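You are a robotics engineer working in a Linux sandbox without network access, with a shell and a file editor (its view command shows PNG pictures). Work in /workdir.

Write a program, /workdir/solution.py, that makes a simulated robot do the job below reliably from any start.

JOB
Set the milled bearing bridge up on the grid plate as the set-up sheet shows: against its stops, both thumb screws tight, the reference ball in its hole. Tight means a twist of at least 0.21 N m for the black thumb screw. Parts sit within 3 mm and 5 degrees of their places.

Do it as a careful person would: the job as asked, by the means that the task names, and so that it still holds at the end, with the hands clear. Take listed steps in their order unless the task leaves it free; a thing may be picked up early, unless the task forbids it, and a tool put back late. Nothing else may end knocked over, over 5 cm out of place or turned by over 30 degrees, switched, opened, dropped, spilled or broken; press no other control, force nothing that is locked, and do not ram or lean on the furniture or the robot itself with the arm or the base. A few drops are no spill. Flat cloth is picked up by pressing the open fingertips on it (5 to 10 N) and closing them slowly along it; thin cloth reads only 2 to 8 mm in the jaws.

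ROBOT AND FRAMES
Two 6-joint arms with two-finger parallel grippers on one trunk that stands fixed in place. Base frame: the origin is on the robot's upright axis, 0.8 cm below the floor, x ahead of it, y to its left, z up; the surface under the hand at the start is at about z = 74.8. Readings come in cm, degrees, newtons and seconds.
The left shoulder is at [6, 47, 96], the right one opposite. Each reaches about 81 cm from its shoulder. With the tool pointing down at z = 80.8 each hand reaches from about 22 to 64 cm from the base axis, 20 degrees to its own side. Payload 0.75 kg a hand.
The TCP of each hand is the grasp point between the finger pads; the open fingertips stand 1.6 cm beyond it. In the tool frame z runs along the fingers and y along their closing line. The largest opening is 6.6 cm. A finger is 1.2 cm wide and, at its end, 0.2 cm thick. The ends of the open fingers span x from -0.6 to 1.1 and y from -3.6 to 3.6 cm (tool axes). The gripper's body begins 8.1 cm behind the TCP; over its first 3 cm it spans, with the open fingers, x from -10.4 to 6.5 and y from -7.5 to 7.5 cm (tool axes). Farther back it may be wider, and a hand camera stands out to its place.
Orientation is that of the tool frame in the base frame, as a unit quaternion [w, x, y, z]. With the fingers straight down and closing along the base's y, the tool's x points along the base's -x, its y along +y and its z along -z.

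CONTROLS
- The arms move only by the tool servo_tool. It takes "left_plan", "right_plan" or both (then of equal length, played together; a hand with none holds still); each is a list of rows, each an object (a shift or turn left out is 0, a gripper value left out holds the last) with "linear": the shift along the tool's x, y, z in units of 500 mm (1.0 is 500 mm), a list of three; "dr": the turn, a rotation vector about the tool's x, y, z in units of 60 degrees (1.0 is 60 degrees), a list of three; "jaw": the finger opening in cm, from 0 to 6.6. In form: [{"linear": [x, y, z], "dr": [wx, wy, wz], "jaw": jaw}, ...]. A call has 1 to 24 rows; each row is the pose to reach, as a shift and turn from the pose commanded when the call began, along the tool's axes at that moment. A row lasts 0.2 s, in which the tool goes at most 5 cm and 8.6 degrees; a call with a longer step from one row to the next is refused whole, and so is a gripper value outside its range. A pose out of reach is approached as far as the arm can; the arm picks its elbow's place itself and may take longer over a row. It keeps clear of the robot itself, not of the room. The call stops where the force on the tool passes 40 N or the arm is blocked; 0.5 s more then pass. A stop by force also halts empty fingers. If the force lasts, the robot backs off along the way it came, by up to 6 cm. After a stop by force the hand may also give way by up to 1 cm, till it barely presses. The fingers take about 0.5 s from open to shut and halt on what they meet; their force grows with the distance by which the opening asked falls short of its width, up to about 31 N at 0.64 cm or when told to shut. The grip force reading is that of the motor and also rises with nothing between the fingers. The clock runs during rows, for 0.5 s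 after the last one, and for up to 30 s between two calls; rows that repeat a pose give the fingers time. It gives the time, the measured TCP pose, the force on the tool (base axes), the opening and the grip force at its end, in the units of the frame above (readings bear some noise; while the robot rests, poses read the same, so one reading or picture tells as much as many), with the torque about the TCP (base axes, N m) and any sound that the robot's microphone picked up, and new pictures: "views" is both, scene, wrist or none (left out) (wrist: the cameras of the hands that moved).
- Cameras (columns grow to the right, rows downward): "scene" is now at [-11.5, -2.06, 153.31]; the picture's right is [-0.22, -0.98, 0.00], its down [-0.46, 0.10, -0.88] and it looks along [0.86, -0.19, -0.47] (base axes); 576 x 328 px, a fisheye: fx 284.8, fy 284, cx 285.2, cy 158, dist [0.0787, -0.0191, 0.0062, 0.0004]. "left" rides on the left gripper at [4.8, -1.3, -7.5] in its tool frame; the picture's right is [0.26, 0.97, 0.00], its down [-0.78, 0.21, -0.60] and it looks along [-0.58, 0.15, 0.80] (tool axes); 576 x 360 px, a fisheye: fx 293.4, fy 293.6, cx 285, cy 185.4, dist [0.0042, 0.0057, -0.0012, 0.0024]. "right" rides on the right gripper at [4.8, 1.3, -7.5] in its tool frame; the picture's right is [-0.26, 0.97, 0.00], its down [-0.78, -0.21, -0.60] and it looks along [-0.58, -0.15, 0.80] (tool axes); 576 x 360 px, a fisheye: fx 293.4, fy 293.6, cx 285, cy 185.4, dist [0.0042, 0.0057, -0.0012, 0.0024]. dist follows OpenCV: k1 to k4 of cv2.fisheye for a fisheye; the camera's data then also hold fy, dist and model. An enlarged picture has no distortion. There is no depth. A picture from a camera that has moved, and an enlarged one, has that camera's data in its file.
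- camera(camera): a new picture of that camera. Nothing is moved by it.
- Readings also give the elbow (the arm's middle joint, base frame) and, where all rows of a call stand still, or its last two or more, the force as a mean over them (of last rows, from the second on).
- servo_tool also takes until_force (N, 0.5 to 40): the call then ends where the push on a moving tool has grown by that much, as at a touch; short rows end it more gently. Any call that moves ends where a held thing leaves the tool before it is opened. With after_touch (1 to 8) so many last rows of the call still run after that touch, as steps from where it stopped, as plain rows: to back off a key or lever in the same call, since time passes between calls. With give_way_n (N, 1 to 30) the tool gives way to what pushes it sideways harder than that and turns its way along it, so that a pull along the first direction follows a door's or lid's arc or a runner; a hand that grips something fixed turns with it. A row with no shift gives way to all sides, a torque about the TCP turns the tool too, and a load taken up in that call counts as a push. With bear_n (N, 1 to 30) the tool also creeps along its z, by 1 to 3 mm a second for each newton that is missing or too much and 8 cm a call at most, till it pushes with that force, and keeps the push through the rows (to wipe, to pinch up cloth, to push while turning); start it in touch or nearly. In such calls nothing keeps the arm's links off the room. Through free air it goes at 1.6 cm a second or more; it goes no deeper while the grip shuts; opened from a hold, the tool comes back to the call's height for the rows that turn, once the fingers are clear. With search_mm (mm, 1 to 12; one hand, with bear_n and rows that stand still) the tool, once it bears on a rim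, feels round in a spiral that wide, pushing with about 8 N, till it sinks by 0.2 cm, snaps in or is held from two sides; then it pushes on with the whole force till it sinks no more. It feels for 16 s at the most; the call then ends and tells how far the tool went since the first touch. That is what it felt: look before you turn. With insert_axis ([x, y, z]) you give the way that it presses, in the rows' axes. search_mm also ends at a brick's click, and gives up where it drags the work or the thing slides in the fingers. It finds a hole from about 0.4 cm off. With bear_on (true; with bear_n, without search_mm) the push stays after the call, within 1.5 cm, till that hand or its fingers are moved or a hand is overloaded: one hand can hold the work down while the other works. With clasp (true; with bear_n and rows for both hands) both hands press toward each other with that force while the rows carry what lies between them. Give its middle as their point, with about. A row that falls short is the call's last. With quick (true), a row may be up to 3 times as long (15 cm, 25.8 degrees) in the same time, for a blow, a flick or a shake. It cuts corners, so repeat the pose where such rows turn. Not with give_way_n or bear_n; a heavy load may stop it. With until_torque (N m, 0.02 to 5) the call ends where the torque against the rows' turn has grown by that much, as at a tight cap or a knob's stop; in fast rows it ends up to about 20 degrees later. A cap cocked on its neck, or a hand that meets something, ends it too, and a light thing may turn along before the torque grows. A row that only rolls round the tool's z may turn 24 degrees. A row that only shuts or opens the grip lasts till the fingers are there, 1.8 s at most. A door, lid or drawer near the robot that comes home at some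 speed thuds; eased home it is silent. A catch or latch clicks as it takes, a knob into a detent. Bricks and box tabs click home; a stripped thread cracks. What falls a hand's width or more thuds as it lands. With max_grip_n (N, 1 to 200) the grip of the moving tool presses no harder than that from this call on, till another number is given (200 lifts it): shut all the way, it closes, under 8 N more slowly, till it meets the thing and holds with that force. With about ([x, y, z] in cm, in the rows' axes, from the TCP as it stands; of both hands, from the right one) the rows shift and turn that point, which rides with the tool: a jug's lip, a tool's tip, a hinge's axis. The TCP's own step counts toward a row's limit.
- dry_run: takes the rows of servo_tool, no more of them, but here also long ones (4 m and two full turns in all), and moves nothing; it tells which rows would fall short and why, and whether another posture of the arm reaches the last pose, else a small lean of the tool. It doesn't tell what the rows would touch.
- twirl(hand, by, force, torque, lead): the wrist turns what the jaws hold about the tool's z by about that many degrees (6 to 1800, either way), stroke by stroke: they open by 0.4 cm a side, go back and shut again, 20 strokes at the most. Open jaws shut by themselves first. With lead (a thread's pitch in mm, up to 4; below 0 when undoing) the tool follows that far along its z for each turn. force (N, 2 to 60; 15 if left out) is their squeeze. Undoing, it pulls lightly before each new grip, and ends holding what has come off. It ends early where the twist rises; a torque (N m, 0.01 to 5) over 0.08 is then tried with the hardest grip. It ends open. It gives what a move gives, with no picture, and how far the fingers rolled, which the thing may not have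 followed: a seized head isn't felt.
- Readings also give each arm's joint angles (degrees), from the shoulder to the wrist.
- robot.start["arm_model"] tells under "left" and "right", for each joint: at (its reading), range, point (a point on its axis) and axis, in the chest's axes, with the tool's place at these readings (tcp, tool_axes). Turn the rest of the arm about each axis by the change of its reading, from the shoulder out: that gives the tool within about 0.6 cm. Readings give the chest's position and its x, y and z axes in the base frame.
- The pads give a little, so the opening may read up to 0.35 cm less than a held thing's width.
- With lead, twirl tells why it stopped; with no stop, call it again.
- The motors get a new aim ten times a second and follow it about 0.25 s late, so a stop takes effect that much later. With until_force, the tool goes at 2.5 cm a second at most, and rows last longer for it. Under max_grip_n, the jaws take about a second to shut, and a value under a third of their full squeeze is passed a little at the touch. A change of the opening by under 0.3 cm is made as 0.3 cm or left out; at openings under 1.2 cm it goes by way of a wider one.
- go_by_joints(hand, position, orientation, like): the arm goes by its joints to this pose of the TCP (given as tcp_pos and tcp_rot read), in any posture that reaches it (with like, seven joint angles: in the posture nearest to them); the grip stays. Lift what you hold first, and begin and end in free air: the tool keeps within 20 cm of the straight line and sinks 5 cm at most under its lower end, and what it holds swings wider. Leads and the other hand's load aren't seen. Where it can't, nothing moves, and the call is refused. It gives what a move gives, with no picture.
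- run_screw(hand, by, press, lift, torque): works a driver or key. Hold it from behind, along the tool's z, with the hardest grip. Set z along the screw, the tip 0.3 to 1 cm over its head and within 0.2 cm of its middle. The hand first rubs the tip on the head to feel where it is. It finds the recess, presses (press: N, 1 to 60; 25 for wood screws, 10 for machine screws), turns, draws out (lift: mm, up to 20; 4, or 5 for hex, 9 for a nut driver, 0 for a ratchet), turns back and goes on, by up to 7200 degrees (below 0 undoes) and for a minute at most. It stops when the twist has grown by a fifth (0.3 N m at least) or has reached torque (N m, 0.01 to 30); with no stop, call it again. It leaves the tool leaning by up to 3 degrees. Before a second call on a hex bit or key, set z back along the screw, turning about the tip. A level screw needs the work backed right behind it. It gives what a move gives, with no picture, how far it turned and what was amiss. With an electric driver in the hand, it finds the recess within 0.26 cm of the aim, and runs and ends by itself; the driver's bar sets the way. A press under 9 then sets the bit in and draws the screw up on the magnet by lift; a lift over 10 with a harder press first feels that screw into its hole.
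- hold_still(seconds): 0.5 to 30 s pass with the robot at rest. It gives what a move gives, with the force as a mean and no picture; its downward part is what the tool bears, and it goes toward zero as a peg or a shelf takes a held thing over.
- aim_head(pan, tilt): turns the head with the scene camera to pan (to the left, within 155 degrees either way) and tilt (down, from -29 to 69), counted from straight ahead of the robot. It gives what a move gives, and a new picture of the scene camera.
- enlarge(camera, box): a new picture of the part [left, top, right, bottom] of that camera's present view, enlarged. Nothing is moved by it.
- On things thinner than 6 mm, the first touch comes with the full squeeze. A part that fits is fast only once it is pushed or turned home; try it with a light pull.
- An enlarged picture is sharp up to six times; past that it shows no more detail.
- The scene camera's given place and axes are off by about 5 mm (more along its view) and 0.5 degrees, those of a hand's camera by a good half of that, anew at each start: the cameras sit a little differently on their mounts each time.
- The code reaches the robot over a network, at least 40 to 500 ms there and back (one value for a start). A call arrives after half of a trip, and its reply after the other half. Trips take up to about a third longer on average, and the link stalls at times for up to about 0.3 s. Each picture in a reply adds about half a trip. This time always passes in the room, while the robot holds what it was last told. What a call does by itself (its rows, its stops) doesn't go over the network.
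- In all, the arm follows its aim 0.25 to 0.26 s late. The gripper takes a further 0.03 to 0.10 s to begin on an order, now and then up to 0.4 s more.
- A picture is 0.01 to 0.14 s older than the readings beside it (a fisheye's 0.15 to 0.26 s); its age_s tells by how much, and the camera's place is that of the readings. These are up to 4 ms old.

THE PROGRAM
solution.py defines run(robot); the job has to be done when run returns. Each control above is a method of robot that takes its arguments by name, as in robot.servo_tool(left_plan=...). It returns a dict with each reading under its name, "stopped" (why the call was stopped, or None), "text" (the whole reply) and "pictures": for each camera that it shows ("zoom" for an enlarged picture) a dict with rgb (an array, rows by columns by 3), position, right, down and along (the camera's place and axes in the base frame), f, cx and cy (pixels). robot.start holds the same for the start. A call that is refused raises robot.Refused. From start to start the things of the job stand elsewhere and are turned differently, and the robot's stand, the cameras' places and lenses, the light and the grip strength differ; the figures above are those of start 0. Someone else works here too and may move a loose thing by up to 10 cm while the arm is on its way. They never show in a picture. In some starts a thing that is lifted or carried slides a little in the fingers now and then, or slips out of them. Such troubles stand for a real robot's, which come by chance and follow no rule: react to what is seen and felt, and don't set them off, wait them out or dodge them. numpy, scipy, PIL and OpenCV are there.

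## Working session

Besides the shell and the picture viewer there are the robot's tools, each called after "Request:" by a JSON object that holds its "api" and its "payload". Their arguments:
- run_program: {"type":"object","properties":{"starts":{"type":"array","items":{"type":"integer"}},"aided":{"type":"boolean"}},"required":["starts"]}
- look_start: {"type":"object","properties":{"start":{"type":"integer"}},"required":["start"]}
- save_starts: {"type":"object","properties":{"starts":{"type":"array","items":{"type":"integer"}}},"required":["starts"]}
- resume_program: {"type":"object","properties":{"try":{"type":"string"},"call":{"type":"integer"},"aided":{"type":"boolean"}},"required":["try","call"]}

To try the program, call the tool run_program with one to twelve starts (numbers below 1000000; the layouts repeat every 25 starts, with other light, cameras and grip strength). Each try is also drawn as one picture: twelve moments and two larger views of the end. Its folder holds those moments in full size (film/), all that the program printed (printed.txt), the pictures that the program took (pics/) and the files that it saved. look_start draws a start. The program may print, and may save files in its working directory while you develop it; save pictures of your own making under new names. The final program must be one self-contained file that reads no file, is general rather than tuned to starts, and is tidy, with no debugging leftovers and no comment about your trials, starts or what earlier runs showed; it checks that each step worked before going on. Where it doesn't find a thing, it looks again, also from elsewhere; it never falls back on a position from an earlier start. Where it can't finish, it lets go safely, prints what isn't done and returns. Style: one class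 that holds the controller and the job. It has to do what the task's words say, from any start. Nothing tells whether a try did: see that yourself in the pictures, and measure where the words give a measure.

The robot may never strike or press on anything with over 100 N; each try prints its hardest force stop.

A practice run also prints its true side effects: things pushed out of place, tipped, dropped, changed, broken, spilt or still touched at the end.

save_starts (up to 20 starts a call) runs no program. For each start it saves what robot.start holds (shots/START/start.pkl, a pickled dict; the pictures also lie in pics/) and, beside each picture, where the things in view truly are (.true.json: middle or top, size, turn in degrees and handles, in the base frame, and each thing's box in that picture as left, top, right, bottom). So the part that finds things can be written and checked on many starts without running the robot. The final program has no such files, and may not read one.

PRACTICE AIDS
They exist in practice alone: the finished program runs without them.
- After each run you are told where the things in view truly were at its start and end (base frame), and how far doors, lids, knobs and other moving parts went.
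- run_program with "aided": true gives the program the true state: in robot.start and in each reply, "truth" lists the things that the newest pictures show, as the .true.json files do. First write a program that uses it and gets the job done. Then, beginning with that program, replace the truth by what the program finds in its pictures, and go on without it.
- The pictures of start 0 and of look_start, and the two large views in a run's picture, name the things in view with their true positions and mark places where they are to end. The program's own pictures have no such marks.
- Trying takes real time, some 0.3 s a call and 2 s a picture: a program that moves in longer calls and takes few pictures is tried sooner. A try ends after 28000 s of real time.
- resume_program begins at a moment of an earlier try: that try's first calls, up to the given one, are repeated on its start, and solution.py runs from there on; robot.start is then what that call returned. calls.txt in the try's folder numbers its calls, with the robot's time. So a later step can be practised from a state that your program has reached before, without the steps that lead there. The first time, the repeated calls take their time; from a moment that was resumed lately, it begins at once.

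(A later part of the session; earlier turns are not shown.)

```bash
cd /workdir && cat dev/src/50_control.py dev/src/60_see.py
```

```text
# ---------------------------------------------------------------- the controller and the job

class SetUp:
    """The controller and the job. A step that does not work raises RuntimeError and is tried again."""

    def __init__(self, robot):
        self.robot = robot
        self.arms = [Record(name=name, side=side, root=np.eye(4), offset=np.zeros(6), flex=np.zeros(6), fix=np.eye(4),
                            shoulder=np.add(robot.start["chest position"], robot.start["arm_model"][name]["point"][1]),
                            lens=picture(robot.start["pictures"][name]), views=[],
                            aim=None, jaw=OPEN, wide=OPEN, load=None, parked=False)
                     for name, side in (("left", 1), ("right", -1))]
        self.note(robot.start)
        for arm in self.arms:
            arm.mount = arm.told_mount = inverse(arm.told) @ arm.lens.given
        self.rest = FOLDED              # how an arm waits
        self.base = None                # the robot's base frame
        self.scene = None               # the head camera's view
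        self.drifts = []                # how far the hand had the bridge wrong, each time that it laid it on
        self.fixed = [body(PLATE), body(GROUND, frame([0, 0, BENCH]))]
        self.fences = [body(GROUND, frame([0, BACK, BENCH], rot("x", 63)))]     # the sheets that stand behind the plate
        self.parts = [Record(kind=kind, shape=SHAPES[kind], grips=grips_for(kind), grip=None, tried=[], twists=[],
                             pose=None, home=None, last=None, in_hand=None, goal=goal, done=False)
                      for kind, _, goal in SHEET]

    # ------------------------------------------------------------ readings

    def call(self, control, **arguments):
        try:
            reply = getattr(self.robot, control)(**arguments)
        except self.robot.Refused as refusal:
            raise RuntimeError(f"{control} was refused: {refusal}") from refusal
        self.note(reply)
        return reply

    def note(self, reply):
        for arm in self.arms:
            if f"{arm.name}_tcp_pos" in reply:
                w, *xyz = reply[f"{arm.name}_tcp_rot"]
                arm.told = frame(reply[f"{arm.name}_tcp_pos"], Rotation.from_quat([*xyz, w]).as_matrix())
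                arm.q = backward(frame(-arm.shoulder) @ arm.told)
                arm.gap = reply[f"{arm.name}_finger_gap"]
                arm.wrench = np.r_[reply[f"{arm.name}_wrist_force"], reply[f"{arm.name}_ft_torque"]]

    def tool(self, arm, q=None):
        """Where the tool truly is when the joints read q."""
        q = arm.q if q is None else q
        return arm.fix @ arm.root @ forward(q + arm.offset + arm.flex * weight_torques(q))

    def joints(self, arm, T):
        """What the joints read when the tool truly is at T."""
        q = backward(inverse(arm.fix @ arm.root) @ T) - arm.offset
        return q - arm.flex * weight_torques(q)

    # ------------------------------------------------------------ moving

    def jump(self, arm, q):
        """Sends the arm to the aim q by an absolute order, so that its aim is known afterwards."""
        T = frame(arm.shoulder) @ forward(q)
        like = np.insert(q * [-arm.side, 1, 1, -arm.side, 1, -arm.side], 2, 0)
        self.call("go_by_joints", hand=arm.name, position=T[:3, 3].tolist(), like=like.tolist(),
                  orientation=np.roll(Rotation.from_matrix(T[:3, :3]).as_quat(), 1).tolist())
        arm.aim = np.array(q, float)

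    def steady(self, arm):
        """Makes the arm's aim known again, which a stop of either arm may have changed."""
        self.jump(arm, arm.q - trailing(weight_torques(arm.q), 0))

    def play(self, arm, rows, **options):
        """Runs rows of joint aims and jaw openings. Tells whether the twist ended them."""
        steps, last = [], arm.aim
        for aim, jaw in rows:
            aim = np.clip(aim, LOWEST_AIM, HIGHEST_AIM)
            step = inverse(forward(last)) @ forward(aim)
            count = int(max(length(step[:3, 3]) / 4.5, length(turn_vector(step[:3, :3])) / 7.5)) + 1
            steps += [(last + (aim - last) * (k + 1) / count, jaw) for k in range(count)]
            last = aim
        arm.parked = False
        for first in range(0, len(steps), 24):
            part = steps[first:first + 24]
            moves = inverse(forward(arm.aim)) @ forward(np.array([aim for aim, _ in part]))
            plan = [{"linear": (T[:3, 3] / 50).tolist(), "dr": (turn_vector(T[:3, :3]) / 60).tolist(), "jaw": float(jaw)}
                    for T, (_, jaw) in zip(moves, part)]
            reply = self.call("servo_tool", **{f"{arm.name}_plan": plan}, **options)
            arm.aim, arm.jaw = part[-1]
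            if reply["stopped"]:
                arm.aim = arm.q
                if "until_torque" not in options:
                    raise RuntimeError(f"the {arm.name} arm was stopped: {reply['stopped']}")
                return True
            if "out of reach" in reply["text"]:
                self.steady(arm)
                return self.play(arm, steps[first + 24:], **options)
        return False

    def aims(self, arm, path):
        weight = BRIDGE_WEIGHT if arm.load and arm.load.kind == "bridge" else 0
        return list(aims_along(arm.q, path) + yielding(np.vstack([arm.q, path]), [0, 0, weight]))

    def drive(self, arm, path, jaw=None):
        self.play(arm, [(aim, arm.jaw if jaw is None else jaw) for aim in self.aims(arm, path)])

    def line(self, arm, *poses, pace=0.6):
        """Joint angles that lead the tool straight from each pose to the next, by about pace cm a row."""
        legs = [between(A, B, pace, 4 * pace) for A, B in zip(poses, poses[1:]) if not np.allclose(A, B)]
        return self.joints(arm, np.concatenate([*legs, poses[-1][None]]))

    def glide(self, arm, *poses, pace=0.6):
        self.drive(arm, self.line(arm, self.tool(arm), *poses, pace=pace))

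    def jaws(self, arm, jaw, **options):
        self.play(arm, [(arm.aim, jaw)] * 2, **options)

    def bodies(self, without):
        return self.fixed + [part for part in self.parts if part.pose is not None and part is not without]

    def travel(self, arm, T, jaw=None):
        """Goes up, across and down to T, no higher than it takes to clear everything."""
        for other in self.arms:
            if other is not arm:
                self.park(other)
        if arm.parked:
            self.steady(arm)
        here, balls = self.tool(arm), hand_balls(max(arm.gap, jaw or 0))
        if arm.load:
            balls = np.vstack([balls, np.pad(at(arm.load.in_hand, arm.load.shape.skin), ((0, 0), (0, 1)))])
        for level in min(here[2, 3], T[2, 3]) + np.arange(0, 16, 1.5):
            A, B = (raised(X, max(level - X[2, 3], 0)) for X in (here, T))
            start, end = self.joints(arm, A), self.joints(arm, B)
            if clearance(self.bodies(None) + self.fences, self.tool(arm, np.linspace(start, end, 40)), balls).min() > 1.3:
                break
        self.drive(arm, np.vstack([self.line(arm, here, A, pace=1.2), sweep(start, end), self.line(arm, B, T, pace=1.2)]), jaw)

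    def settle(self, arm, T, point, slack, height=0.7, way=UP):
        """Comes down to T; where that point of the tool ends beside the way through its place, it tries again."""
        aimed = T
        for attempt in range(6):
            self.glide(arm, raised(aimed, height), aimed, pace=0.5)
            miss = at(T, point) - at(self.tool(arm), point)
            aside = miss - way * miss[2] / way[2]
            if max(abs(T[:3, 1] @ aside) / slack, length(aside) / max(slack, 0.12)) < 1 + attempt / 5:
                break
            aimed = frame(miss / (attempt + 1.7)) @ aimed

    def sink(self, arm, height, push=0.0, short=0.65):
        """Goes on straight down till the TCP is at that height, and presses for a moment with that force."""
        here = self.tool(arm)
        path = self.line(arm, here, raised(here, height - here[2, 3]), pace=0.35)
        aims = self.aims(arm, path)
        if push:
            aims[-1:-1] = [aims[-2] + yielding(path[-1], -push * part * UP) for part in (0.5, 1, 1, 1, 0.3)]
        self.play(arm, [(aim, arm.jaw) for aim in aims])
        if self.tool(arm)[2, 3] > height + short:
            raise RuntimeError(f"the {arm.name} hand did not get down")

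    def dip(self, arm, angle):
        """Lowers the arm by the shoulder alone: joints that stick and slip in turn would make the tool waver."""
        path = arm.q + SHOULDER * angle * np.vstack([eased(4), 1])
        self.play(arm, [(np.where(SHOULDER, aim, arm.aim), arm.jaw) for aim in self.aims(arm, path)])

    def rise(self, arm):
        """Lifts the hand clear, and draws it back as it does so: a stretched arm's friction reads as a great force."""
        here = self.tool(arm)
        if arm.views and here[2, 3] < 13:
            height = 14 - here[2, 3]
            straight = min(5.5 if arm.load and arm.load.kind == "screw" else 2.5, height)
            back = 2 * unit((arm.root - here)[:3, 3] * [1, 1, 0])
            self.glide(arm, raised(here, straight), frame(back + height * UP) @ here, pace=1.0)

    def park(self, arm):
        if not arm.parked:
            self.rise(arm)
            rest = self.rest * [arm.side, 1, 1, 1, 1, 1]
            for q in np.linspace(arm.q, rest, int(abs(rest[0] - arm.q[0]) / 80) + 2)[1:]:
                self.jump(arm, q)
            arm.parked, arm.fix = True, np.eye(4)

    # ------------------------------------------------------------ looking

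    def snap(self, arm):
        shot = picture(self.call("camera", camera=arm.name)["pictures"][arm.name])
        shot.camera, shot.pose, shot.screens = arm.name, self.tool(arm) @ arm.mount, [fingers(arm.gap, self.tool(arm))]
        return shot

    def view(self, arm):
        """The hand camera's present view, without a new picture."""
        return Record(**dict(vars(arm.lens), camera=arm.name, given=arm.told @ arm.told_mount,
                             pose=self.tool(arm) @ arm.mount, screens=[fingers(arm.gap, self.tool(arm))]))

    def zoom(self, view, points, border=8):
        """An enlarged picture of the part of this view that shows the points."""
        spots = pixels(view, points)
        size = np.array(view.rgb.shape[1::-1])
        side = int(np.clip(np.ptp(spots, axis=0).max() + 2 * border, 96, size[1]))
        corner = np.clip((spots.min(0) + spots.max(0) - side) / 2, 0, size - side).astype(int)
        reply = self.call("enlarge", camera=view.camera, box=[*corner.tolist(), *(corner + side).tolist()])
        shot = picture(reply["pictures"]["zoom"])
        shot.camera, shot.screens = view.camera, view.screens
        shot.pose = view.pose @ frame(R=view.given[:3, :3].T @ shot.given[:3, :3])
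        return shot

    def turn_head(self, pan, tilt):
        shot = picture(self.call("aim_head", pan=float(pan), tilt=float(tilt))["pictures"]["scene"])
        shot.camera, shot.pose = "scene", shot.given
        return shot

    def find_plate(self):
        """Finds the grid plate with the head's camera, and a way for the arms to wait that leaves it in view."""
        for (tilt, rest), pan in product(((52, FOLDED), (48, SWUNG_BACK), (44, FOLDED)), (0, -45, 45, -80, 80)):
            if pan == 0:
                self.rest = rest
                for arm in self.arms:
                    arm.parked = False
                    self.park(arm)
            view = self.turn_head(pan, tilt)
            guesses = plate_guesses(view, 76)
            for plate in [T for T in guesses if abs(bearing(T[:3, 3] - view.given[:3, 3]) - pan) < 27][:2]:
                view.pose = inverse(plate) @ view.given
                shot = self.zoom(view, GRID)
                match = search_grid(shot, np.zeros(3), [1.2, 1.8, 0.5], [0.3, 0.3, 3])
                if match and match.used.sum() >= 36:
                    view.pose = match.pose @ inverse(shot.pose) @ view.pose
                    plate = view.given @ inverse(view.pose)
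                    self.scene, self.base = view, inverse(frame(plate[:3, 3], rot("z", bearing(plate[:3, 0]))))
                    self.fences.append(body(shape(box((-40, 18.5), (-61.5, 61.5), (76, 85))), self.base))  # the robot's deck
                    return
        raise RuntimeError("the grid plate was not found")

    def vantage(self, arm, point, swerve, tilt, roll, distance):
        """A pose of the tool from which the hand's camera sees the point, or None."""
        R = pointing(bearing(point - arm.root[:3, 3]) + swerve, tilt) @ rot("z", roll)
        T = frame(point - at(frame(R=R) @ arm.mount, [0, -0.12 * distance, distance]), R)
        T[2, 3] = max(T[2, 3], 11)
        for _ in range(12):
            if comfort(self.joints(arm, T)) > 0 and clearance(self.fences, T, hand_balls(OPEN)) > 1:
                return T
            T[:2, 3] += 1.5 * unit(arm.root[:2, 3] - T[:2, 3])
        return None

    def calibrate(self, arm):
        """Fits the arm's stand, its joints' errors and its camera's seat to all its views of the grid."""
        q = np.array([view.q for view in arm.views])
        seen = inverse(np.array([view.pose for view in arm.views]))
        floor = np.diag([0.015] * 3 + [0.05] * 3) ** 2
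        weights = inverse(np.linalg.cholesky(np.array([view.spread + floor for view in arm.views])))
        doubt = np.r_[0.8, 0.8, 0.8, 0.1, 0.1, 0.6, 1, 1, 1, 3, 3, 3, 0, 0.05, 0.05, 0.2, 0.2, 0, [0.3] * 6]

        def misfit(x):
            stand, arm.offset, arm.flex, seat = (x * doubt).reshape(4, 6)
            arm.root, arm.mount = nudge(stand) @ self.base @ frame(arm.shoulder), arm.told_mount @ nudge(seat)
            return np.r_[(weights @ six(seen @ self.tool(arm, q) @ arm.mount)[..., None]).ravel(), x]

        misfit(least_squares(misfit, np.zeros(24)).x)

    def learn_arm(self, arm):
        """Looks at the empty plate from several sides to learn where this hand truly goes."""
        arm.root = self.base @ frame(arm.shoulder)
        if length(arm.root[:2, 3]) > 92:
            return
        ways = [(0, 10, 0, 24), (35, 12, 0, 25), (-35, 12, 0, 25), (0, 22, 0, 36), (0, 15, 45, 24), (0, 15, -45, 24),
                (0, 30, 0, 15)]
        spare = [(0, 40, 25, 15), (0, 40, -25, 15), (18, 42, 0, 15), (-18, 42, 0, 15), (0, 48, 0, 12)]
        for way in ways + spare:
            T = self.vantage(arm, np.zeros(3), *way)
            if T is None or way in spare and len(arm.views) >= 6:
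                continue
            self.travel(arm, T, OPEN)
            shot = self.snap(arm)
            doubt = 0.4 if arm.views else 1
            match = search_grid(shot, self.tool(arm)[:3, 3], [0.6 * doubt] * 3, [2.5 * doubt] * 3)
            if match and match.used.sum() >= 18:
                match.q = arm.q
                arm.views.append(match)
                self.calibrate(arm)

    def hands(self):
        return [arm for arm in self.arms if len(arm.views) >= 4]

    def check_grid(self, arm):
        """Corrects the hand's place by the holes that it sees from where it is, and gives that picture."""
        shot = self.snap(arm)
        match = match_grid(shot, *dark_spots(shot), shot.pose, (8, 4, 2))
        if match and match.used.sum() >= 6 and match.error < 0.6:
            doubt = np.diag([0.1] * 3 + [0.2] * 3) ** 2
            pose = shot.pose @ nudge(doubt @ inverse(doubt + 2 * match.spread) @ six(inverse(shot.pose) @ match.pose))
            arm.fix, shot.pose = pose @ inverse(shot.pose) @ arm.fix, pose
        return shot

    def vacant(self, part, pose, shot):
        """Whether what the picture shows at that pose is none of the other known parts of this kind."""
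        twins = [other for other in self.parts if other.kind == part.kind and other.pose is not None and other is not part]
        eye, middle = shot.pose[:3, 3], part.shape.middle
        in_line = hidden_by(twins, eye, 2 * at(pose, part.shape.skin) - eye, 0.3).mean()
        return in_line < 0.8 and all(length(at(pose, middle) - at(twin.pose, middle)) > 1.2 for twin in twins)

    def look_at(self, arm, part, pose, doubt, pivot, sure=0.42):
        """The pose, near the expected one, in which the hand's camera shows the part; None if it does not."""
        shot = self.zoom(self.view(arm), at(pose, part.shape.skin), 8 + 40 * max(doubt[:3]))
        best, plain = None, 1.3 if part.kind in ("support", "pin") else 1       # plain shapes have to fit better
        for width in (1, 2.5, 1.5):
            fit = fit_body(body(part.shape, best.pose if width == 1.5 else pose), [shot], width * np.array(doubt),
                           self.bodies(part), pivot, sheen=True)
            if best is None or fit.merit > best.merit + 0.02:
                best = fit
            if best.merit > 0.68 * plain:
                break
        return best.pose if best.merit > sure * plain and self.vacant(part, best.pose, shot) else None

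    def spot(self, arm, part, doubt):
        """Measures where a part rests."""
        part.last = part.pose
        part.pose = self.look_at(arm, part, part.pose, [doubt, doubt, 0.15, 1.5, 1.5, 3], pivot_of(part))
        if part.pose is None:
            raise RuntimeError(f"the {part.kind} is not where it was expected")

    def spot_in_hand(self, arm, part):
        """Measures how a part sits in the fingers."""
        pose = self.look_at(arm, part, self.tool(arm) @ part.in_hand, [0.18, 0.08, 0.18, 1.5, 5, 1.5],
                            inverse(part.in_hand) @ frame(TIPS / 2))
        if pose is None:
            raise RuntimeError(f"the {part.kind} is not seen in the fingers")
        part.in_hand = inverse(self.tool(arm)) @ pose

    def hover(self, point, distance, tilts):
        """Brings the nearest hand that can see the point over it, and gives that arm; None if neither can."""
        for arm, tilt in product(sorted(self.hands(), key=lambda arm: length(arm.root[:3, 3] - point)), tilts):
            T = self.vantage(arm, point, 0, tilt, 0, distance)
            if T is not None:
                self.travel(arm, T, OPEN)
                return arm
        return None

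    def overview(self, points):
        """An enlarged picture from the head's camera, with the arms out of its way."""
        for arm in self.arms:
            self.park(arm)
        return self.zoom(self.scene, points)

    def survey(self, near):
        """Pictures of the bench, nearest to that place first: from the head's camera, then from the hands'."""
        def places(us, vs):
            return sorted((np.array([u, v, 0.0]) for u in us for v in vs), key=lambda place: length(place - near))

        for place in places((-27, 0, 27), (-8,)) + places((-36, -12, 12, 36), (-24,)) + places((-50, -14, 14, 50), (-2,)):
            yield self.overview([place])
        for place in [near * [1, 1, 0], *places((-30, -10, 10, 30), (-18, 2))]:
            arm = self.hover(place, 24, (-10, -30, -50))
            if arm:
                yield self.snap(arm)

    def candidates(self, shot, part, count):
        """Poses in which the picture shows a part like this one that is not known yet, the surest first.

        A part that has not been seen so far is looked for in its holder, a lost one in any pose.
        """
        kind, form, lost = part.kind, part.shape, part.last is not None
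        heights = {(STORED[kind], STORED[kind])}
        if lost:
            heights |= {(part.goal[2, 3], 0), (PLUGGED.get(kind, 0), 0)}
        stances = [(frame([0, 0, height], rot("z", yaw)), ground)
                   for height, ground in heights for yaw in range(0, 1 if kind in ROUND else 360, 10)]
        if lost:
            for ground in (BENCH, 0, 3.2):
                stances += [(pose, ground) for pose in rests(kind, ground, 10)]
                stances.append((frame((ground - form.corners[:, 2].min()) * UP), ground))
            stances += [(frame((PLUGGED.get(kind, 1) + 0.7) * UP, rot("z", yaw) @ rot("y", tilt) @ rot("z", -yaw)), 0)
                        for yaw in range(0, 360, 30) for tilt in (10, 22)]

        def wanted(places, ground):
            beside = distance_to([self.fixed[0], *self.fixed[2:]], places * [1, 1, 0] - [0, 0, 1.5])
            return (places[:, 1] < BACK + 8 * lost) & ((not lost) | (beside > -1 if ground == BENCH else beside < 1))

        def apart(A, B):
            return length(at(A, form.skin) - at(B, form.skin)).max()

        known = [other for other in self.parts if other.pose is not None]
        doubt = [0.3, 0.3, 0.3, 6, 6, 6] if lost else [0.25, 0.25, 0.05, 0, 0, 5]
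        tried, fits = [], []
        for merit, pose, ground in sightings(form, stances, shot, wanted):
            if merit < 0.5 or len(tried) > count + 3:
                break
            if (all(apart(pose, other) > 2.5 for other in tried) and self.vacant(part, pose, shot)
                    and distance_to(known, at(pose, form.solids[0].middle)) > 0.8):
                tried.append(pose)
                thing = body(form, pose)
                fits.append(fit_body(thing, [shot], doubt, [body(GROUND, frame([0, 0, ground])), *known], pivot_of(thing)))
        return [fit.pose for fit in sorted(fits, key=lambda fit: -fit.merit - 0.25 * fit.shown)
                if fit.merit > 0.57 and (lost or distance_to(self.fixed[:1], at(fit.pose, form.skin)).min() > -0.7)]

    def confirm(self, part, shot):
        """Looks again at a part that was sighted in this picture, and forgets it if it is not there.

        A lost part is measured from close by, and so is the bridge unless the head's camera has shown it.
        Any other part only needs a picture that does not cut it off.
        """
        middle = at(part.pose, part.shape.middle)
        if part.last is not None or part.kind == "bridge" and shot.camera != "scene":
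            arm = self.hover(middle, 19, (15, 30, -15, -40))
            part.pose = arm and self.look_at(arm, part, part.pose, [0.3, 0.3, 0.8, 5, 5, 5],
                                             pivot_of(part, shot.pose[:3, :3]), 0.5)
        elif shot.camera == "scene" and not inside(shot, pixels(shot, at(part.pose, part.shape.skin)), 20).all():
            part.pose = None
            poses = self.candidates(self.overview([middle]), part, 1)
            part.pose = next((pose for pose in poses if self.vacant(part, pose, shot)), None)

    def find(self, parts):
        """Looks for these parts till all are found or there is nowhere left to look from."""
        for shot in self.survey(np.zeros(3) if parts[0].last is None else parts[0].last[:3, 3]):
            for kind in SHAPES:
                missing = [part for part in parts if part.kind == kind and part.pose is None]
                for pose in self.candidates(shot, missing[0], len(missing)) if missing else ():
                    if missing and self.vacant(missing[0], pose, shot):
                        missing[0].pose = pose
                        self.confirm(missing[0], shot)
                        missing = [part for part in missing if part.pose is None]
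            if all(part.pose is not None for part in parts):
                return
        for part in parts:
            if part.pose is None and part.last is None:
                part.last = np.eye(4)

    def deck_edges(self, arm):
        """Frames on the bench under the edge of the robot's deck, x outward, where it juts over the work near this arm."""
        edges = arm.root @ frame(-arm.shoulder) @ np.array(
            [frame([x, arm.side * y, 75], rot("z", arm.side * yaw))
             for x, y, yaw in ((17.9, 53, 0), (17.9, 38, 0), (11, 60.6, 90), (-4, 60.6, 90))])
        return [frame([*edge[:2, 3], BENCH], rot("z", bearing(edge[:3, 0]))) for edge in edges if edge[1, 3] > -32]

    def peek(self, arm, edge):
        """Looks for the bridge under this edge of the deck. Gives its slab's pose or None."""
        T = edge @ frame([7, 0, 9.5], pointing(0, -35))
        if comfort(self.joints(arm, T)) < 0 or clearance(self.bodies(None) + self.fences, T, hand_balls(0)) < 1:
            return None
        self.travel(arm, T, 0)
        shot = self.zoom(self.view(arm), at(edge, [[2, -11, 0], [2, 11, 0]]))
        shot.screens.append(body(DECK, arm.root @ frame(-arm.shoulder)))
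        return peeping(shot, edge, [self.fixed[0], *self.fixed[2:]])

    def review(self, part):
        """Measures the bridge on the plate again with the head's camera, and notes how far the hand had it wrong."""
        fit = fit_body(part, [self.overview(GRID)], [0.15, 0.15, 0.03, 1, 1, 2], self.bodies(part), pivot_of(part))
        part.last, part.pose = part.pose, None
        if fit.merit > 0.4:
            part.pose = fit.pose
            self.drifts.append((at(part.last, part.shape.middle) - at(part.pose, part.shape.middle)) * [1, 1, 0])
```

```bash
cd /workdir && cat dev/src/10_geom.py dev/src/20_shapes.py dev/src/45_grips.py
```

```text
# ---------------------------------------------------------------- poses

def rot(axis, angle):
    """Rotation matrix about x, y or z; an array of angles gives an array of matrices."""
    angle = np.radians(angle)
    k = "xyz".index(axis)
    i, j = (k + 1) % 3, (k + 2) % 3
    R = np.zeros(np.shape(angle) + (3, 3))
    R[..., k, k] = 1
    R[..., i, i] = R[..., j, j] = np.cos(angle)
    R[..., j, i] = np.sin(angle)
    R[..., i, j] = -R[..., j, i]
    return R


def frame(place=(0, 0, 0), R=np.eye(3)):
    T = np.zeros(np.broadcast_shapes(np.shape(place)[:-1], R.shape[:-2]) + (4, 4))
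    T[..., :3, :3], T[..., :3, 3], T[..., 3, 3] = R, place, 1
    return T


def inverse(T):
    return np.linalg.inv(T)


def at(T, points):
    """Where points, given in the frame T, lie; with an array of frames, for each of them."""
    shift = T[:3, 3] if T.ndim == 2 else T[..., None, :3, 3]
    return np.asarray(points, float) @ np.swapaxes(T[..., :3, :3], -1, -2) + shift


def turn_vector(R):
    return Rotation.from_matrix(R).as_rotvec(degrees=True)


def nudge(numbers):
    """The pose that shifts by the first three numbers and turns by the last three; six() undoes it."""
    return frame(numbers[:3], Rotation.from_rotvec(np.array(numbers[3:], float), degrees=True).as_matrix())


def six(T):
    return np.concatenate([T[..., :3, 3], turn_vector(T[..., :3, :3])], -1)


def length(v):
    return np.linalg.norm(v, axis=-1)


def unit(v):
    return v / (length(v)[..., None] + 1e-12)


def wrap(angle):
    return (angle + 180) % 360 - 180


def bearing(v):
    return np.degrees(np.arctan2(v[..., 1], v[..., 0]))


def lean(T):
    return np.degrees(np.arccos(np.clip(T[2, 2], -1, 1)))


def raised(T, height):
    return frame([0, 0, height]) @ T


def pointing(heading, tilt):
    """Tool orientation: fingers tilted from straight down toward the heading, closing line level."""
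    return rot("z", heading) @ rot("y", -np.asarray(tilt)) @ np.diag([-1.0, 1, -1])


def eased(count):
    """A column of fractions up to 1 that sets off and arrives gently."""
    return (1 - np.cos(np.linspace(0, np.pi, count + 1)[1:, None])) / 2


def between(A, B, step, turn):
    """Poses on the straight way from A (left out) to B."""
    shift, swing = B[:3, 3] - A[:3, 3], turn_vector(B[:3, :3] @ A[:3, :3].T)
    part = eased(int(max(length(shift) / step, length(swing) / turn)) + 2)
    return frame(A[:3, 3] + part * shift, Rotation.from_rotvec(part * swing, degrees=True).as_matrix() @ A[:3, :3])


# ---------------------------------------------------------------- the arms

UPPER_ARM = np.array([5.955, 0, 30.0])
FOREARM, HAND = 30.0, 19.974
FLANGE = np.array([[0, 0, 1.0], [0, 1, 0], [-1, 0, 0]])
LOWEST_AIM = np.array([-173, -100, 17, -173, -103, -173])
HIGHEST_AIM = np.array([173, 69.3, 176, 173, 124, 173])
FOLDED, SWUNG_BACK = np.array([[60.0, -30, 118, 0, 90, 0], [125, 35, 55, 0, 80, 0]])
STRAIN = -2.7                       # the least comfort that is put up with where there is no other way
OPEN = 6.6
SHOULDER = np.array([0, 1.0, 0, 0, 0, 0])
UP = np.array([0, 0, 1.0])
GIVE = np.array([0.6, 0.3, 0.3, 2.0, 1.0, 2.0])          # degrees that a joint yields per N m


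def forward(q):
    """Tool pose, counted from the shoulder, at the joint angles q."""
    R = rot("z", q[..., 0]) @ rot("y", q[..., 1])
    place = R @ UPPER_ARM
    R = R @ rot("y", q[..., 2] - 90)
    place = place + R[..., 0] * FOREARM
    R = R @ rot("x", q[..., 3]) @ rot("y", q[..., 4]) @ rot("x", q[..., 5])
    return frame(place + R[..., 0] * HAND, R @ FLANGE)


def backward(T):
    """Joint angles (elbow up, wrist bent down) for a tool pose, or for as far toward it as the arm reaches."""
    wrist = T[..., :3, 3] - T[..., :3, 2] * HAND
    upper, span = length(UPPER_ARM), np.clip(length(wrist), 10, 60.47)
    crank = np.degrees(np.arctan2(UPPER_ARM[0], UPPER_ARM[2]))
    rise = np.arcsin(unit(wrist)[..., 2]) + np.arccos((upper**2 + span**2 - FOREARM**2) / (2 * upper * span))
    bend = np.arccos((upper**2 + FOREARM**2 - span**2) / (2 * upper * FOREARM))
    waist, shoulder, elbow = bearing(wrist), 90 - crank - np.degrees(rise), 180 + crank - np.degrees(bend)
    M = rot("y", 90 - shoulder - elbow) @ rot("z", -waist) @ T[..., :3, :3] @ FLANGE.T
    wrist = [np.arctan2(M[..., 1, 0], -M[..., 2, 0]), np.arccos(np.clip(M[..., 0, 0], -1, 1)),
             np.arctan2(M[..., 0, 1], M[..., 0, 2])]
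    return np.stack([waist, shoulder, elbow, *np.degrees(wrist)], -1)


def weight_torques(q):
    """Torque (N m) with which the arm's own weight turns each joint."""
    upper, slope = rot("y", q[..., 1]), rot("y", q[..., 1] + q[..., 2] - 90)
    roll = slope @ rot("x", q[..., 3])
    hand = np.cross(roll @ rot("y", q[..., 4]) @ rot("x", q[..., 5]) @ [10.4, 0, 1.7], [0, 0, -0.0944])
    elbow = 4.19 * slope[..., 0, 0] + hand[..., 1]
    shoulder = (upper @ [1.153, 0, 6.752])[..., 0] + elbow
    none = np.zeros_like(elbow)
    return np.stack([none, shoulder, elbow, (hand * roll[..., 0]).sum(-1), (hand * roll[..., 1]).sum(-1), none], -1)


def trailing(torques, way):
    """How far each joint comes to rest from its aim, under these torques, after moving that way."""
    sag = np.array([0, 0.135, 0.11, 0.7, 0.25, 0]) * torques
    friction = np.array([0.12, 0.2, 0.17, 0.13, 0.18, 0.12]) + 0.075 * np.abs(torques)
    return sag - way * friction


def aims_along(start, path):
    """Aims that lead the joints along the path, each ahead of its joint by the sag and the friction."""
    path = np.vstack([start, path])
    steps = np.diff(path, axis=0)
    ways = np.clip(steps / (0.08 * np.abs(steps).max(1, keepdims=True) + 1e-6), -1, 1)
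    return path - trailing(weight_torques(path), np.vstack([ways[0], ways]))


def yielding(q, force):
    """How far past the angles q to aim so that the tool pushes with this force (N, along the base's axes)."""
    moves = forward(q[..., None, :] + 0.01 * np.eye(6))[..., :3, 3] - forward(q)[..., None, :3, 3]
    return GIVE * np.degrees(moves @ force)


def comfort(q):
    """Degrees left to the nearest joint limit, the stretched elbow or the straight wrist; below 0 if there are none."""
    return np.minimum(q - [-150, -60, 24, -140, 16, -160], [150, 66, 150, 140, 115, 160] - q).min(-1)


def sweep(start, end):
    """Joint angles that lead evenly from start (left out) to end."""
    poses = forward(np.linspace(start, end, 11))
    steps = inverse(poses[:-1]) @ poses[1:]
    count = max(length(steps[:, :3, 3]).sum() / 2.2, length(turn_vector(steps[:, :3, :3])).sum() / 4.5,
                np.abs(end - start).max() / 8)
    return start + (end - start) * eased(int(count) + 3)


# ---------------------------------------------------------------- shapes

COLOURS = [None, "blue", "red", "yellow", "black"]


def solid(points, colour=None):
    """Convex solid: its planes, and its edges with the normals of the two faces that meet there."""
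    points = np.asarray(points, float)
    hull = ConvexHull(points)
    ends, faces = [], []
    for face, neighbours in enumerate(hull.neighbors):
        for k, other in enumerate(neighbours):
            normals = hull.equations[[face, other], :3]
            if face < other and normals[0] @ normals[1] < 0.9999:
                ends.append(points[np.delete(hull.simplices[face], k)])
                faces.append(normals)
    middle = (points.min(0) + points.max(0)) / 2
    return Record(planes=np.unique(hull.equations.round(5), axis=0), ends=np.array(ends), faces=np.array(faces),
                  corners=points[hull.vertices], middle=middle, radius=length(points - middle).max(),
                  colour=COLOURS.index(colour))


def box(xs, ys, zs, colour=None, bevel=0.0):
    corners = np.array(list(product(xs, ys, zs)), float)
    inward = np.sign(corners.mean(0) - corners) * bevel
    return solid(np.concatenate([corners + inward * way for way in 1 - np.eye(3)]), colour)


def circle(radius, x, y, z, count=32):
    return rot("z", np.arange(count) * 360 / count) @ [radius * 1.002, 0, 0] + [x, y, z]


def turned(profile, colour=None, x=0, y=0):
    """Solid of revolution about an upright axis, from pairs of radius and height."""
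    return solid(np.concatenate([circle(radius, x, y, z) for radius, z in profile]), colour)


def shape(*solids, rings=()):
    """A thing's solids, and the rims (radius, x, y, z) of the holes in its top."""
    corners = np.concatenate([piece.corners for piece in solids])
    skin = np.concatenate([np.linspace(*piece.ends.swapaxes(0, 1), 12).reshape(-1, 3) for piece in solids])
    return Record(solids=solids, rings=rings, corners=corners, middle=(corners.min(0) + corners.max(0)) / 2,
                  skin=skin[np.unique(skin.round(), axis=0, return_index=True)[1]])


def finger(side, gap):
    outline = [(-0.22, 1.6, 0, 0.15), (0.78, 1.6, 0, 0.15), (-2.3, -3.6, 0.52, 2.5), (1.75, -3.6, 0.52, 2.5),
               (-2.95, -5.2, 0.68, 2.75), (2.04, -5.2, 0.68, 2.75)]
    blade = [(x, side * (gap / 2 + y), z) for x, z, *faces in outline for y in faces]
    root = box((-2.95, 2.75), (side * (gap / 2 + 0.6), side * (gap / 2 + 2.8)), (-7.0, -4.0))
    return solid(blade), root


SPIGOT = turned([(0.26, -1.1), (0.39, -0.95), (0.39, 0)])
SHAPES = {
    "support": shape(turned([(0.75, 0), (0.8, 0.05), (0.8, 1.85), (0.72, 2.0)], "blue"), SPIGOT),
    "pin": shape(turned([(0.55, 0), (0.6, 0.05), (0.6, 3.75), (0.45, 4.0)], "red"), SPIGOT),
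    "ball": shape(turned([(1.25 * np.sin(a), 4.7 - 1.25 * np.cos(a)) for a in np.linspace(0.1, 3.04, 16)]),
                  turned([(0.81, 0), (0.81, 1.71)]), turned([(0.81, 1.71), (0.35, 2.62)]),
                  turned([(0.35, 2.3), (0.35, 3.6)]), SPIGOT),
    "clamp": shape(box((-0.9, 5.4), (-1, 1), (3.2, 4.2), "yellow", 0.1),
                   box((-0.9, 0.9), (-1, 1), (0, 3.25), "yellow", 0.05),
                   SPIGOT, rings=[(0.45, 3, 0, 4.08), (0.58, 3, 0, 4.2)]),
    "screw": shape(turned([(1.39, 0.83), (1.39, 2.15)], "black"), turned([(0.78, 0), (0.78, 0.9)], "black"),
                   turned([(0.3, -4.7), (0.39, -4.58), (0.39, 0.1)])),
    "bridge": shape(box((-6.83, 6.83), (-2.87, 2.87), (0, 1.2)), turned([(2.15, 1.2), (2.15, 3.15), (2.07, 3.23)], x=2.07),
                    box((-1.83, 0.3), (-0.37, 0.37), (1.2, 2.22)),
                    rings=[(1.31, 2.07, 0, 3.23), (0.49, -3.02, 1.31, 1.2), (0.49, -3.02, -1.31, 1.2)]),
}
ROUND = ("support", "pin", "ball", "screw")
PLATE = shape(box((-13.3, 13.3), (-8.8, 8.3), (-3, 0)))
SLAB = shape(SHAPES["bridge"].solids[0])
DECK = shape(box((-40, 17.9), (-60.6, 60.6), (76.9, 83)))       # the robot's, in its base frame, as the arms keep off it
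BENCH, BACK = -2.05, 8.5                # the bench's height, and the least y at which the sheets stand on it
GROUND = shape(box((-150, 150), (-100, 100), (-20, 0)))
HOLES = {f"{letter}{row + 1}": np.array([3 * (column - 3.5), 3 * (row - 2), 0])
         for column, letter in enumerate("ABCDEFGH") for row in range(5)}
GRID = np.array(list(HOLES.values()))
BORE, CHAMFER = 0.41, 0.1


def body(form, pose=np.eye(4)):
    return Record(shape=form, pose=pose)


def fingers(gap, pose):
    return body(shape(*finger(1, gap), *finger(-1, gap)), pose)


def distance_to(bodies, points, far=3.8):
    """Distance of each point from the nearest body (below 0 inside), cut off at far."""
    flat = points.reshape(-1, 3)
    nearest = np.full(len(flat), far)
    for thing in bodies:
        local = at(inverse(thing.pose), flat)
        for piece in thing.shape.solids:
            near = np.flatnonzero(length(local - piece.middle) < piece.radius + far)
            outside = (local[near] @ piece.planes[:, :3].T + piece.planes[:, 3]).max(1)
            nearest[near] = np.minimum(nearest[near], outside)
    return nearest.reshape(points.shape[:-1])


def hidden_by(bodies, eye, points, margin):
    """Which points the bodies, grown by the margin, hide from the eye."""
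    hidden = np.zeros(len(points), bool)
    for thing in bodies:
        back = inverse(thing.pose)
        start, ends = at(back, eye), at(back, points)
        for piece in thing.shape.solids:
            offset = piece.middle - start
            if (unit(ends - start) @ offset).max() ** 2 < offset @ offset - (piece.radius + 0.2) ** 2:
                continue
            height = piece.planes[:, :3] @ start + piece.planes[:, 3] - margin
            slope = (ends - start) @ piece.planes[:, :3].T
            cut = -height / np.where(np.abs(slope) < 1e-9, 1e-9, slope)
            enter, leave = np.where(slope < 0, cut, 0).max(1), np.where(slope >= 0, cut, 1).min(1)
            hidden |= enter < np.minimum(leave, 1 - 3 * max(margin, 0) / length(ends - start))
    return hidden


def outline(thing, eye, count):
    """Points on the thing's edges that face the eye, in its own frame.

    With each come the edge's direction, the way out of the silhouette (zero on inner edges) and its colour.
    """
    eye = at(inverse(thing.pose), eye)
    edges = []
    for piece in thing.shape.solids:
        facing = np.einsum("efk,ek->ef", piece.faces, eye - piece.ends[:, 0]) > 0
        rim = facing[:, 0] != facing[:, 1]
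        keep = rim | facing.all(1) & ((piece.faces[:, 0] * piece.faces[:, 1]).sum(1) < 0.85)
        edges.append((piece.ends[keep], (piece.faces.sum(1) * rim[:, None])[keep], np.full(keep.sum(), piece.colour)))
    for radius, x, y, z in thing.shape.rings:
        if eye[2] > z + 1:
            ring = circle(radius, x, y, z)
            edges.append((np.stack([ring, np.roll(ring, 1, 0)], 1), np.zeros_like(ring), np.zeros(len(ring), int)))
    ends, out, colours = (np.concatenate(part) for part in zip(*edges))
    spans = ends[:, 1] - ends[:, 0]
    total = np.cumsum(length(spans))
    marks = (np.arange(count) + 0.5) * total[-1] / count
    k = np.searchsorted(total, marks)
    return ends[k, 1] - unit(spans[k]) * (total[k] - marks)[:, None], unit(spans[k]), out[k], colours[k]


# ---------------------------------------------------------------- the set-up sheet, and ways to hold and rest the parts

SHEET = ([("support", hole, frame(HOLES[hole])) for hole in ("C3", "F3", "D2")]
         + [("pin", hole, frame(HOLES[hole])) for hole in ("C4", "F4", "B2")]
         + [("bridge", "the stops", frame([-0.05, -0.5, 2]))]
         + [("clamp", hole, frame(HOLES[hole], rot("z", yaw))) for hole, yaw in (("A3", 0), ("H3", 180))]
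         + [("screw", hole, frame(HOLES[hole] + [0, 0, 4.2])) for hole in ("B3", "G3")]
         + [("ball", "H5", frame(HOLES["H5"]))])
PITCH, THREAD = 0.125, 0.5          # the thumb screws' pitch, and how far they go in by turning
TWIST = 0.22                        # N m that a tight thumb screw has to withstand
BRIDGE_WEIGHT = 1.6                 # N
RACKED = ("support", "pin", "ball")

# Where a part is held: the point, the hand's heading, how far the fingertips pass the point, and the width there.
HOLDS = {"support": [((0, 0, 1.45), 0, 0.9, 1.6)],
         "pin": [((0, 0, 2.9), 0, 1.3, 1.2)],
         "ball": [((0, 0, 4.7), 0, 1.4, 2.4)],
         "screw": [((0, 0, 1.6), 0, 0.9, 2.8)],
         "bridge": [((2.07, 0, 2.6), heading, 1.0, 4.4) for heading in range(0, 360, 10)],
         "clamp": [((1.2, 0, 3.8), 0, 1.1, 2.0), ((1.2, 0, 3.8), 180, 1.1, 2.0),
                   ((2.25, 0, 4.0), 90, 0.45, 6.3), ((2.25, 0, 4.0), 270, 0.45, 6.3)]}
# Roll and pitch in which a part lies still on a flat top.
RESTS = {"support": [(0, 90), (0, 180)], "pin": [(0, 90)], "ball": [(0, 84.6)], "screw": [(0, 79.3), (0, 180)],
         "bridge": [(0, 0)], "clamp": [(90, 0), (-90, 0), (0, 39), (0, -90), (0, 180)]}
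# Height of a part's origin in its holder, and in a spare hole of the plate.
STORED = {"support": -0.3, "pin": -0.3, "ball": -0.3, "clamp": -0.3, "screw": 3.4, "bridge": BENCH}
PLUGGED = {"support": 0, "pin": 0, "ball": 0, "clamp": 0, "screw": 3.3}
TIPS = np.array([0.28, 0, 1.6])     # between the fingertips, in the tool's frame
HEEL = np.array([-0.22, 0, 1.6])    # the corner of the pads with which shut, tilted fingers touch a top


def hand_balls(gap):
    """Balls (x, y, z and radius, in the tool's frame) that stand for the hand at this opening."""
    blade = [(x, gap / 2 + y, 1.6 - back, 0) for back in (0, 0.7, 1.5, 2.5, 3.7, 5.2, 6.8)
             for x in np.linspace(-0.22 - 0.4 * back, 0.78 + 0.19 * back, 2 if back < 1 else 3)
             for y in (0.1 * back, min(0.15 + 0.45 * back, 2.75))]
    housing = [(-0.2, 1.5, -9, 1.9), (-0.2, 4, -9, 1.9), (-0.2, 6.2, -9, 2.0), (5.3, 1.4, -8.25, 1.7),
               (-9.6, 1, -11.3, 2.4), (0, 1.5, -14, 2.4), (0, 1.5, -19, 2.4)]
    half = np.array(blade + housing)
    return np.vstack([half, half * [1, -1, 1, 1]])


def clearance(bodies, tools, balls):
    return (distance_to(bodies, at(tools, balls[..., :3])) - balls[..., 3]).min(-1)


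def grip_at(pose, width, cost, play=1.4):
    """A grip: the tool's pose in the part's frame, the part's width there, and how awkward it is."""
    opening = min(width + play, OPEN)
    return Record(pose=pose, width=width, opening=opening, balls=hand_balls(opening), cost=cost + (opening == OPEN))


def grips_for(kind):
    grips = []
    for (point, heading, reach, width), tilt, side, shallow in product(
            HOLDS[kind], (5, 18, 30, 38, 45, 52, 58, 90, 110, 128, 140), (1, -1), (False, True)):
        pose = frame(point, pointing(heading, side * tilt)) @ frame([0, 0, 0.25 if shallow else reach] - TIPS)
        if clearance([body(SHAPES[kind])], pose, hand_balls(width + 0.3)) > 0.06:
            grips.append(grip_at(pose, width, min((tilt - 22) ** 2 / 700, 2) + 2 * shallow + (side < 0)))
    return grips


def rests(kind, ground, step):
    """The poses, at all yaws, in which a part may lie at the origin of a top at that height."""
    form = SHAPES[kind]
    turns = [rot("z", yaw) @ rot("y", pitch) @ rot("x", roll)
             for roll, pitch in RESTS[kind] for yaw in range(0, 1 if pitch == 180 and kind in ROUND else 360, step)]
    return [frame([*-(R @ form.middle)[:2], ground - (form.corners @ R[2]).min()], R) for R in turns]


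def holder(kind, poses):
    """The holder of the parts that are stored at these poses."""
    pose = poses[0] if kind == "clamp" else frame(poses[0][:3, 3])
    places = at(inverse(pose), np.array(poses)[:, :3, 3])
    xs, ys, _ = zip(places.min(0) - 2.7, places.max(0) + 2.7)
    if kind == "clamp":
        return body(shape(box((xs[0], 7.2), ys, (-3, 0)), box((4.2, 5.55), (ys[0] + 1, ys[1] - 1), (0, 3.2))), pose)
    return body(shape(box(xs, ys, (-7, 0))), pose)


def alike(kind, pose):
    """The poses of a part that cannot be told from this one."""
    return pose @ frame(R=rot("z", np.arange(0, 360 if kind in ROUND else 1, 10)))


def stop_gaps(goal, pose):
    """How far the bridge at this pose stays off each of the pins that it touches at its goal."""
    points = np.array([[-6.85, -2.5, 0.6], [-4.45, 2.9, 0.6], [4.55, 2.9, 0.6]])
    return ((at(inverse(goal) @ pose, points) - points) * [[1, 0, 0], [0, -1, 0], [0, -1, 0]]).sum(1)


def pivot_of(thing, axes=np.eye(3)):
    """A frame at the thing's middle with these axes, given in the thing's frame."""
    return frame(thing.shape.middle, thing.pose[:3, :3].T @ axes)
```

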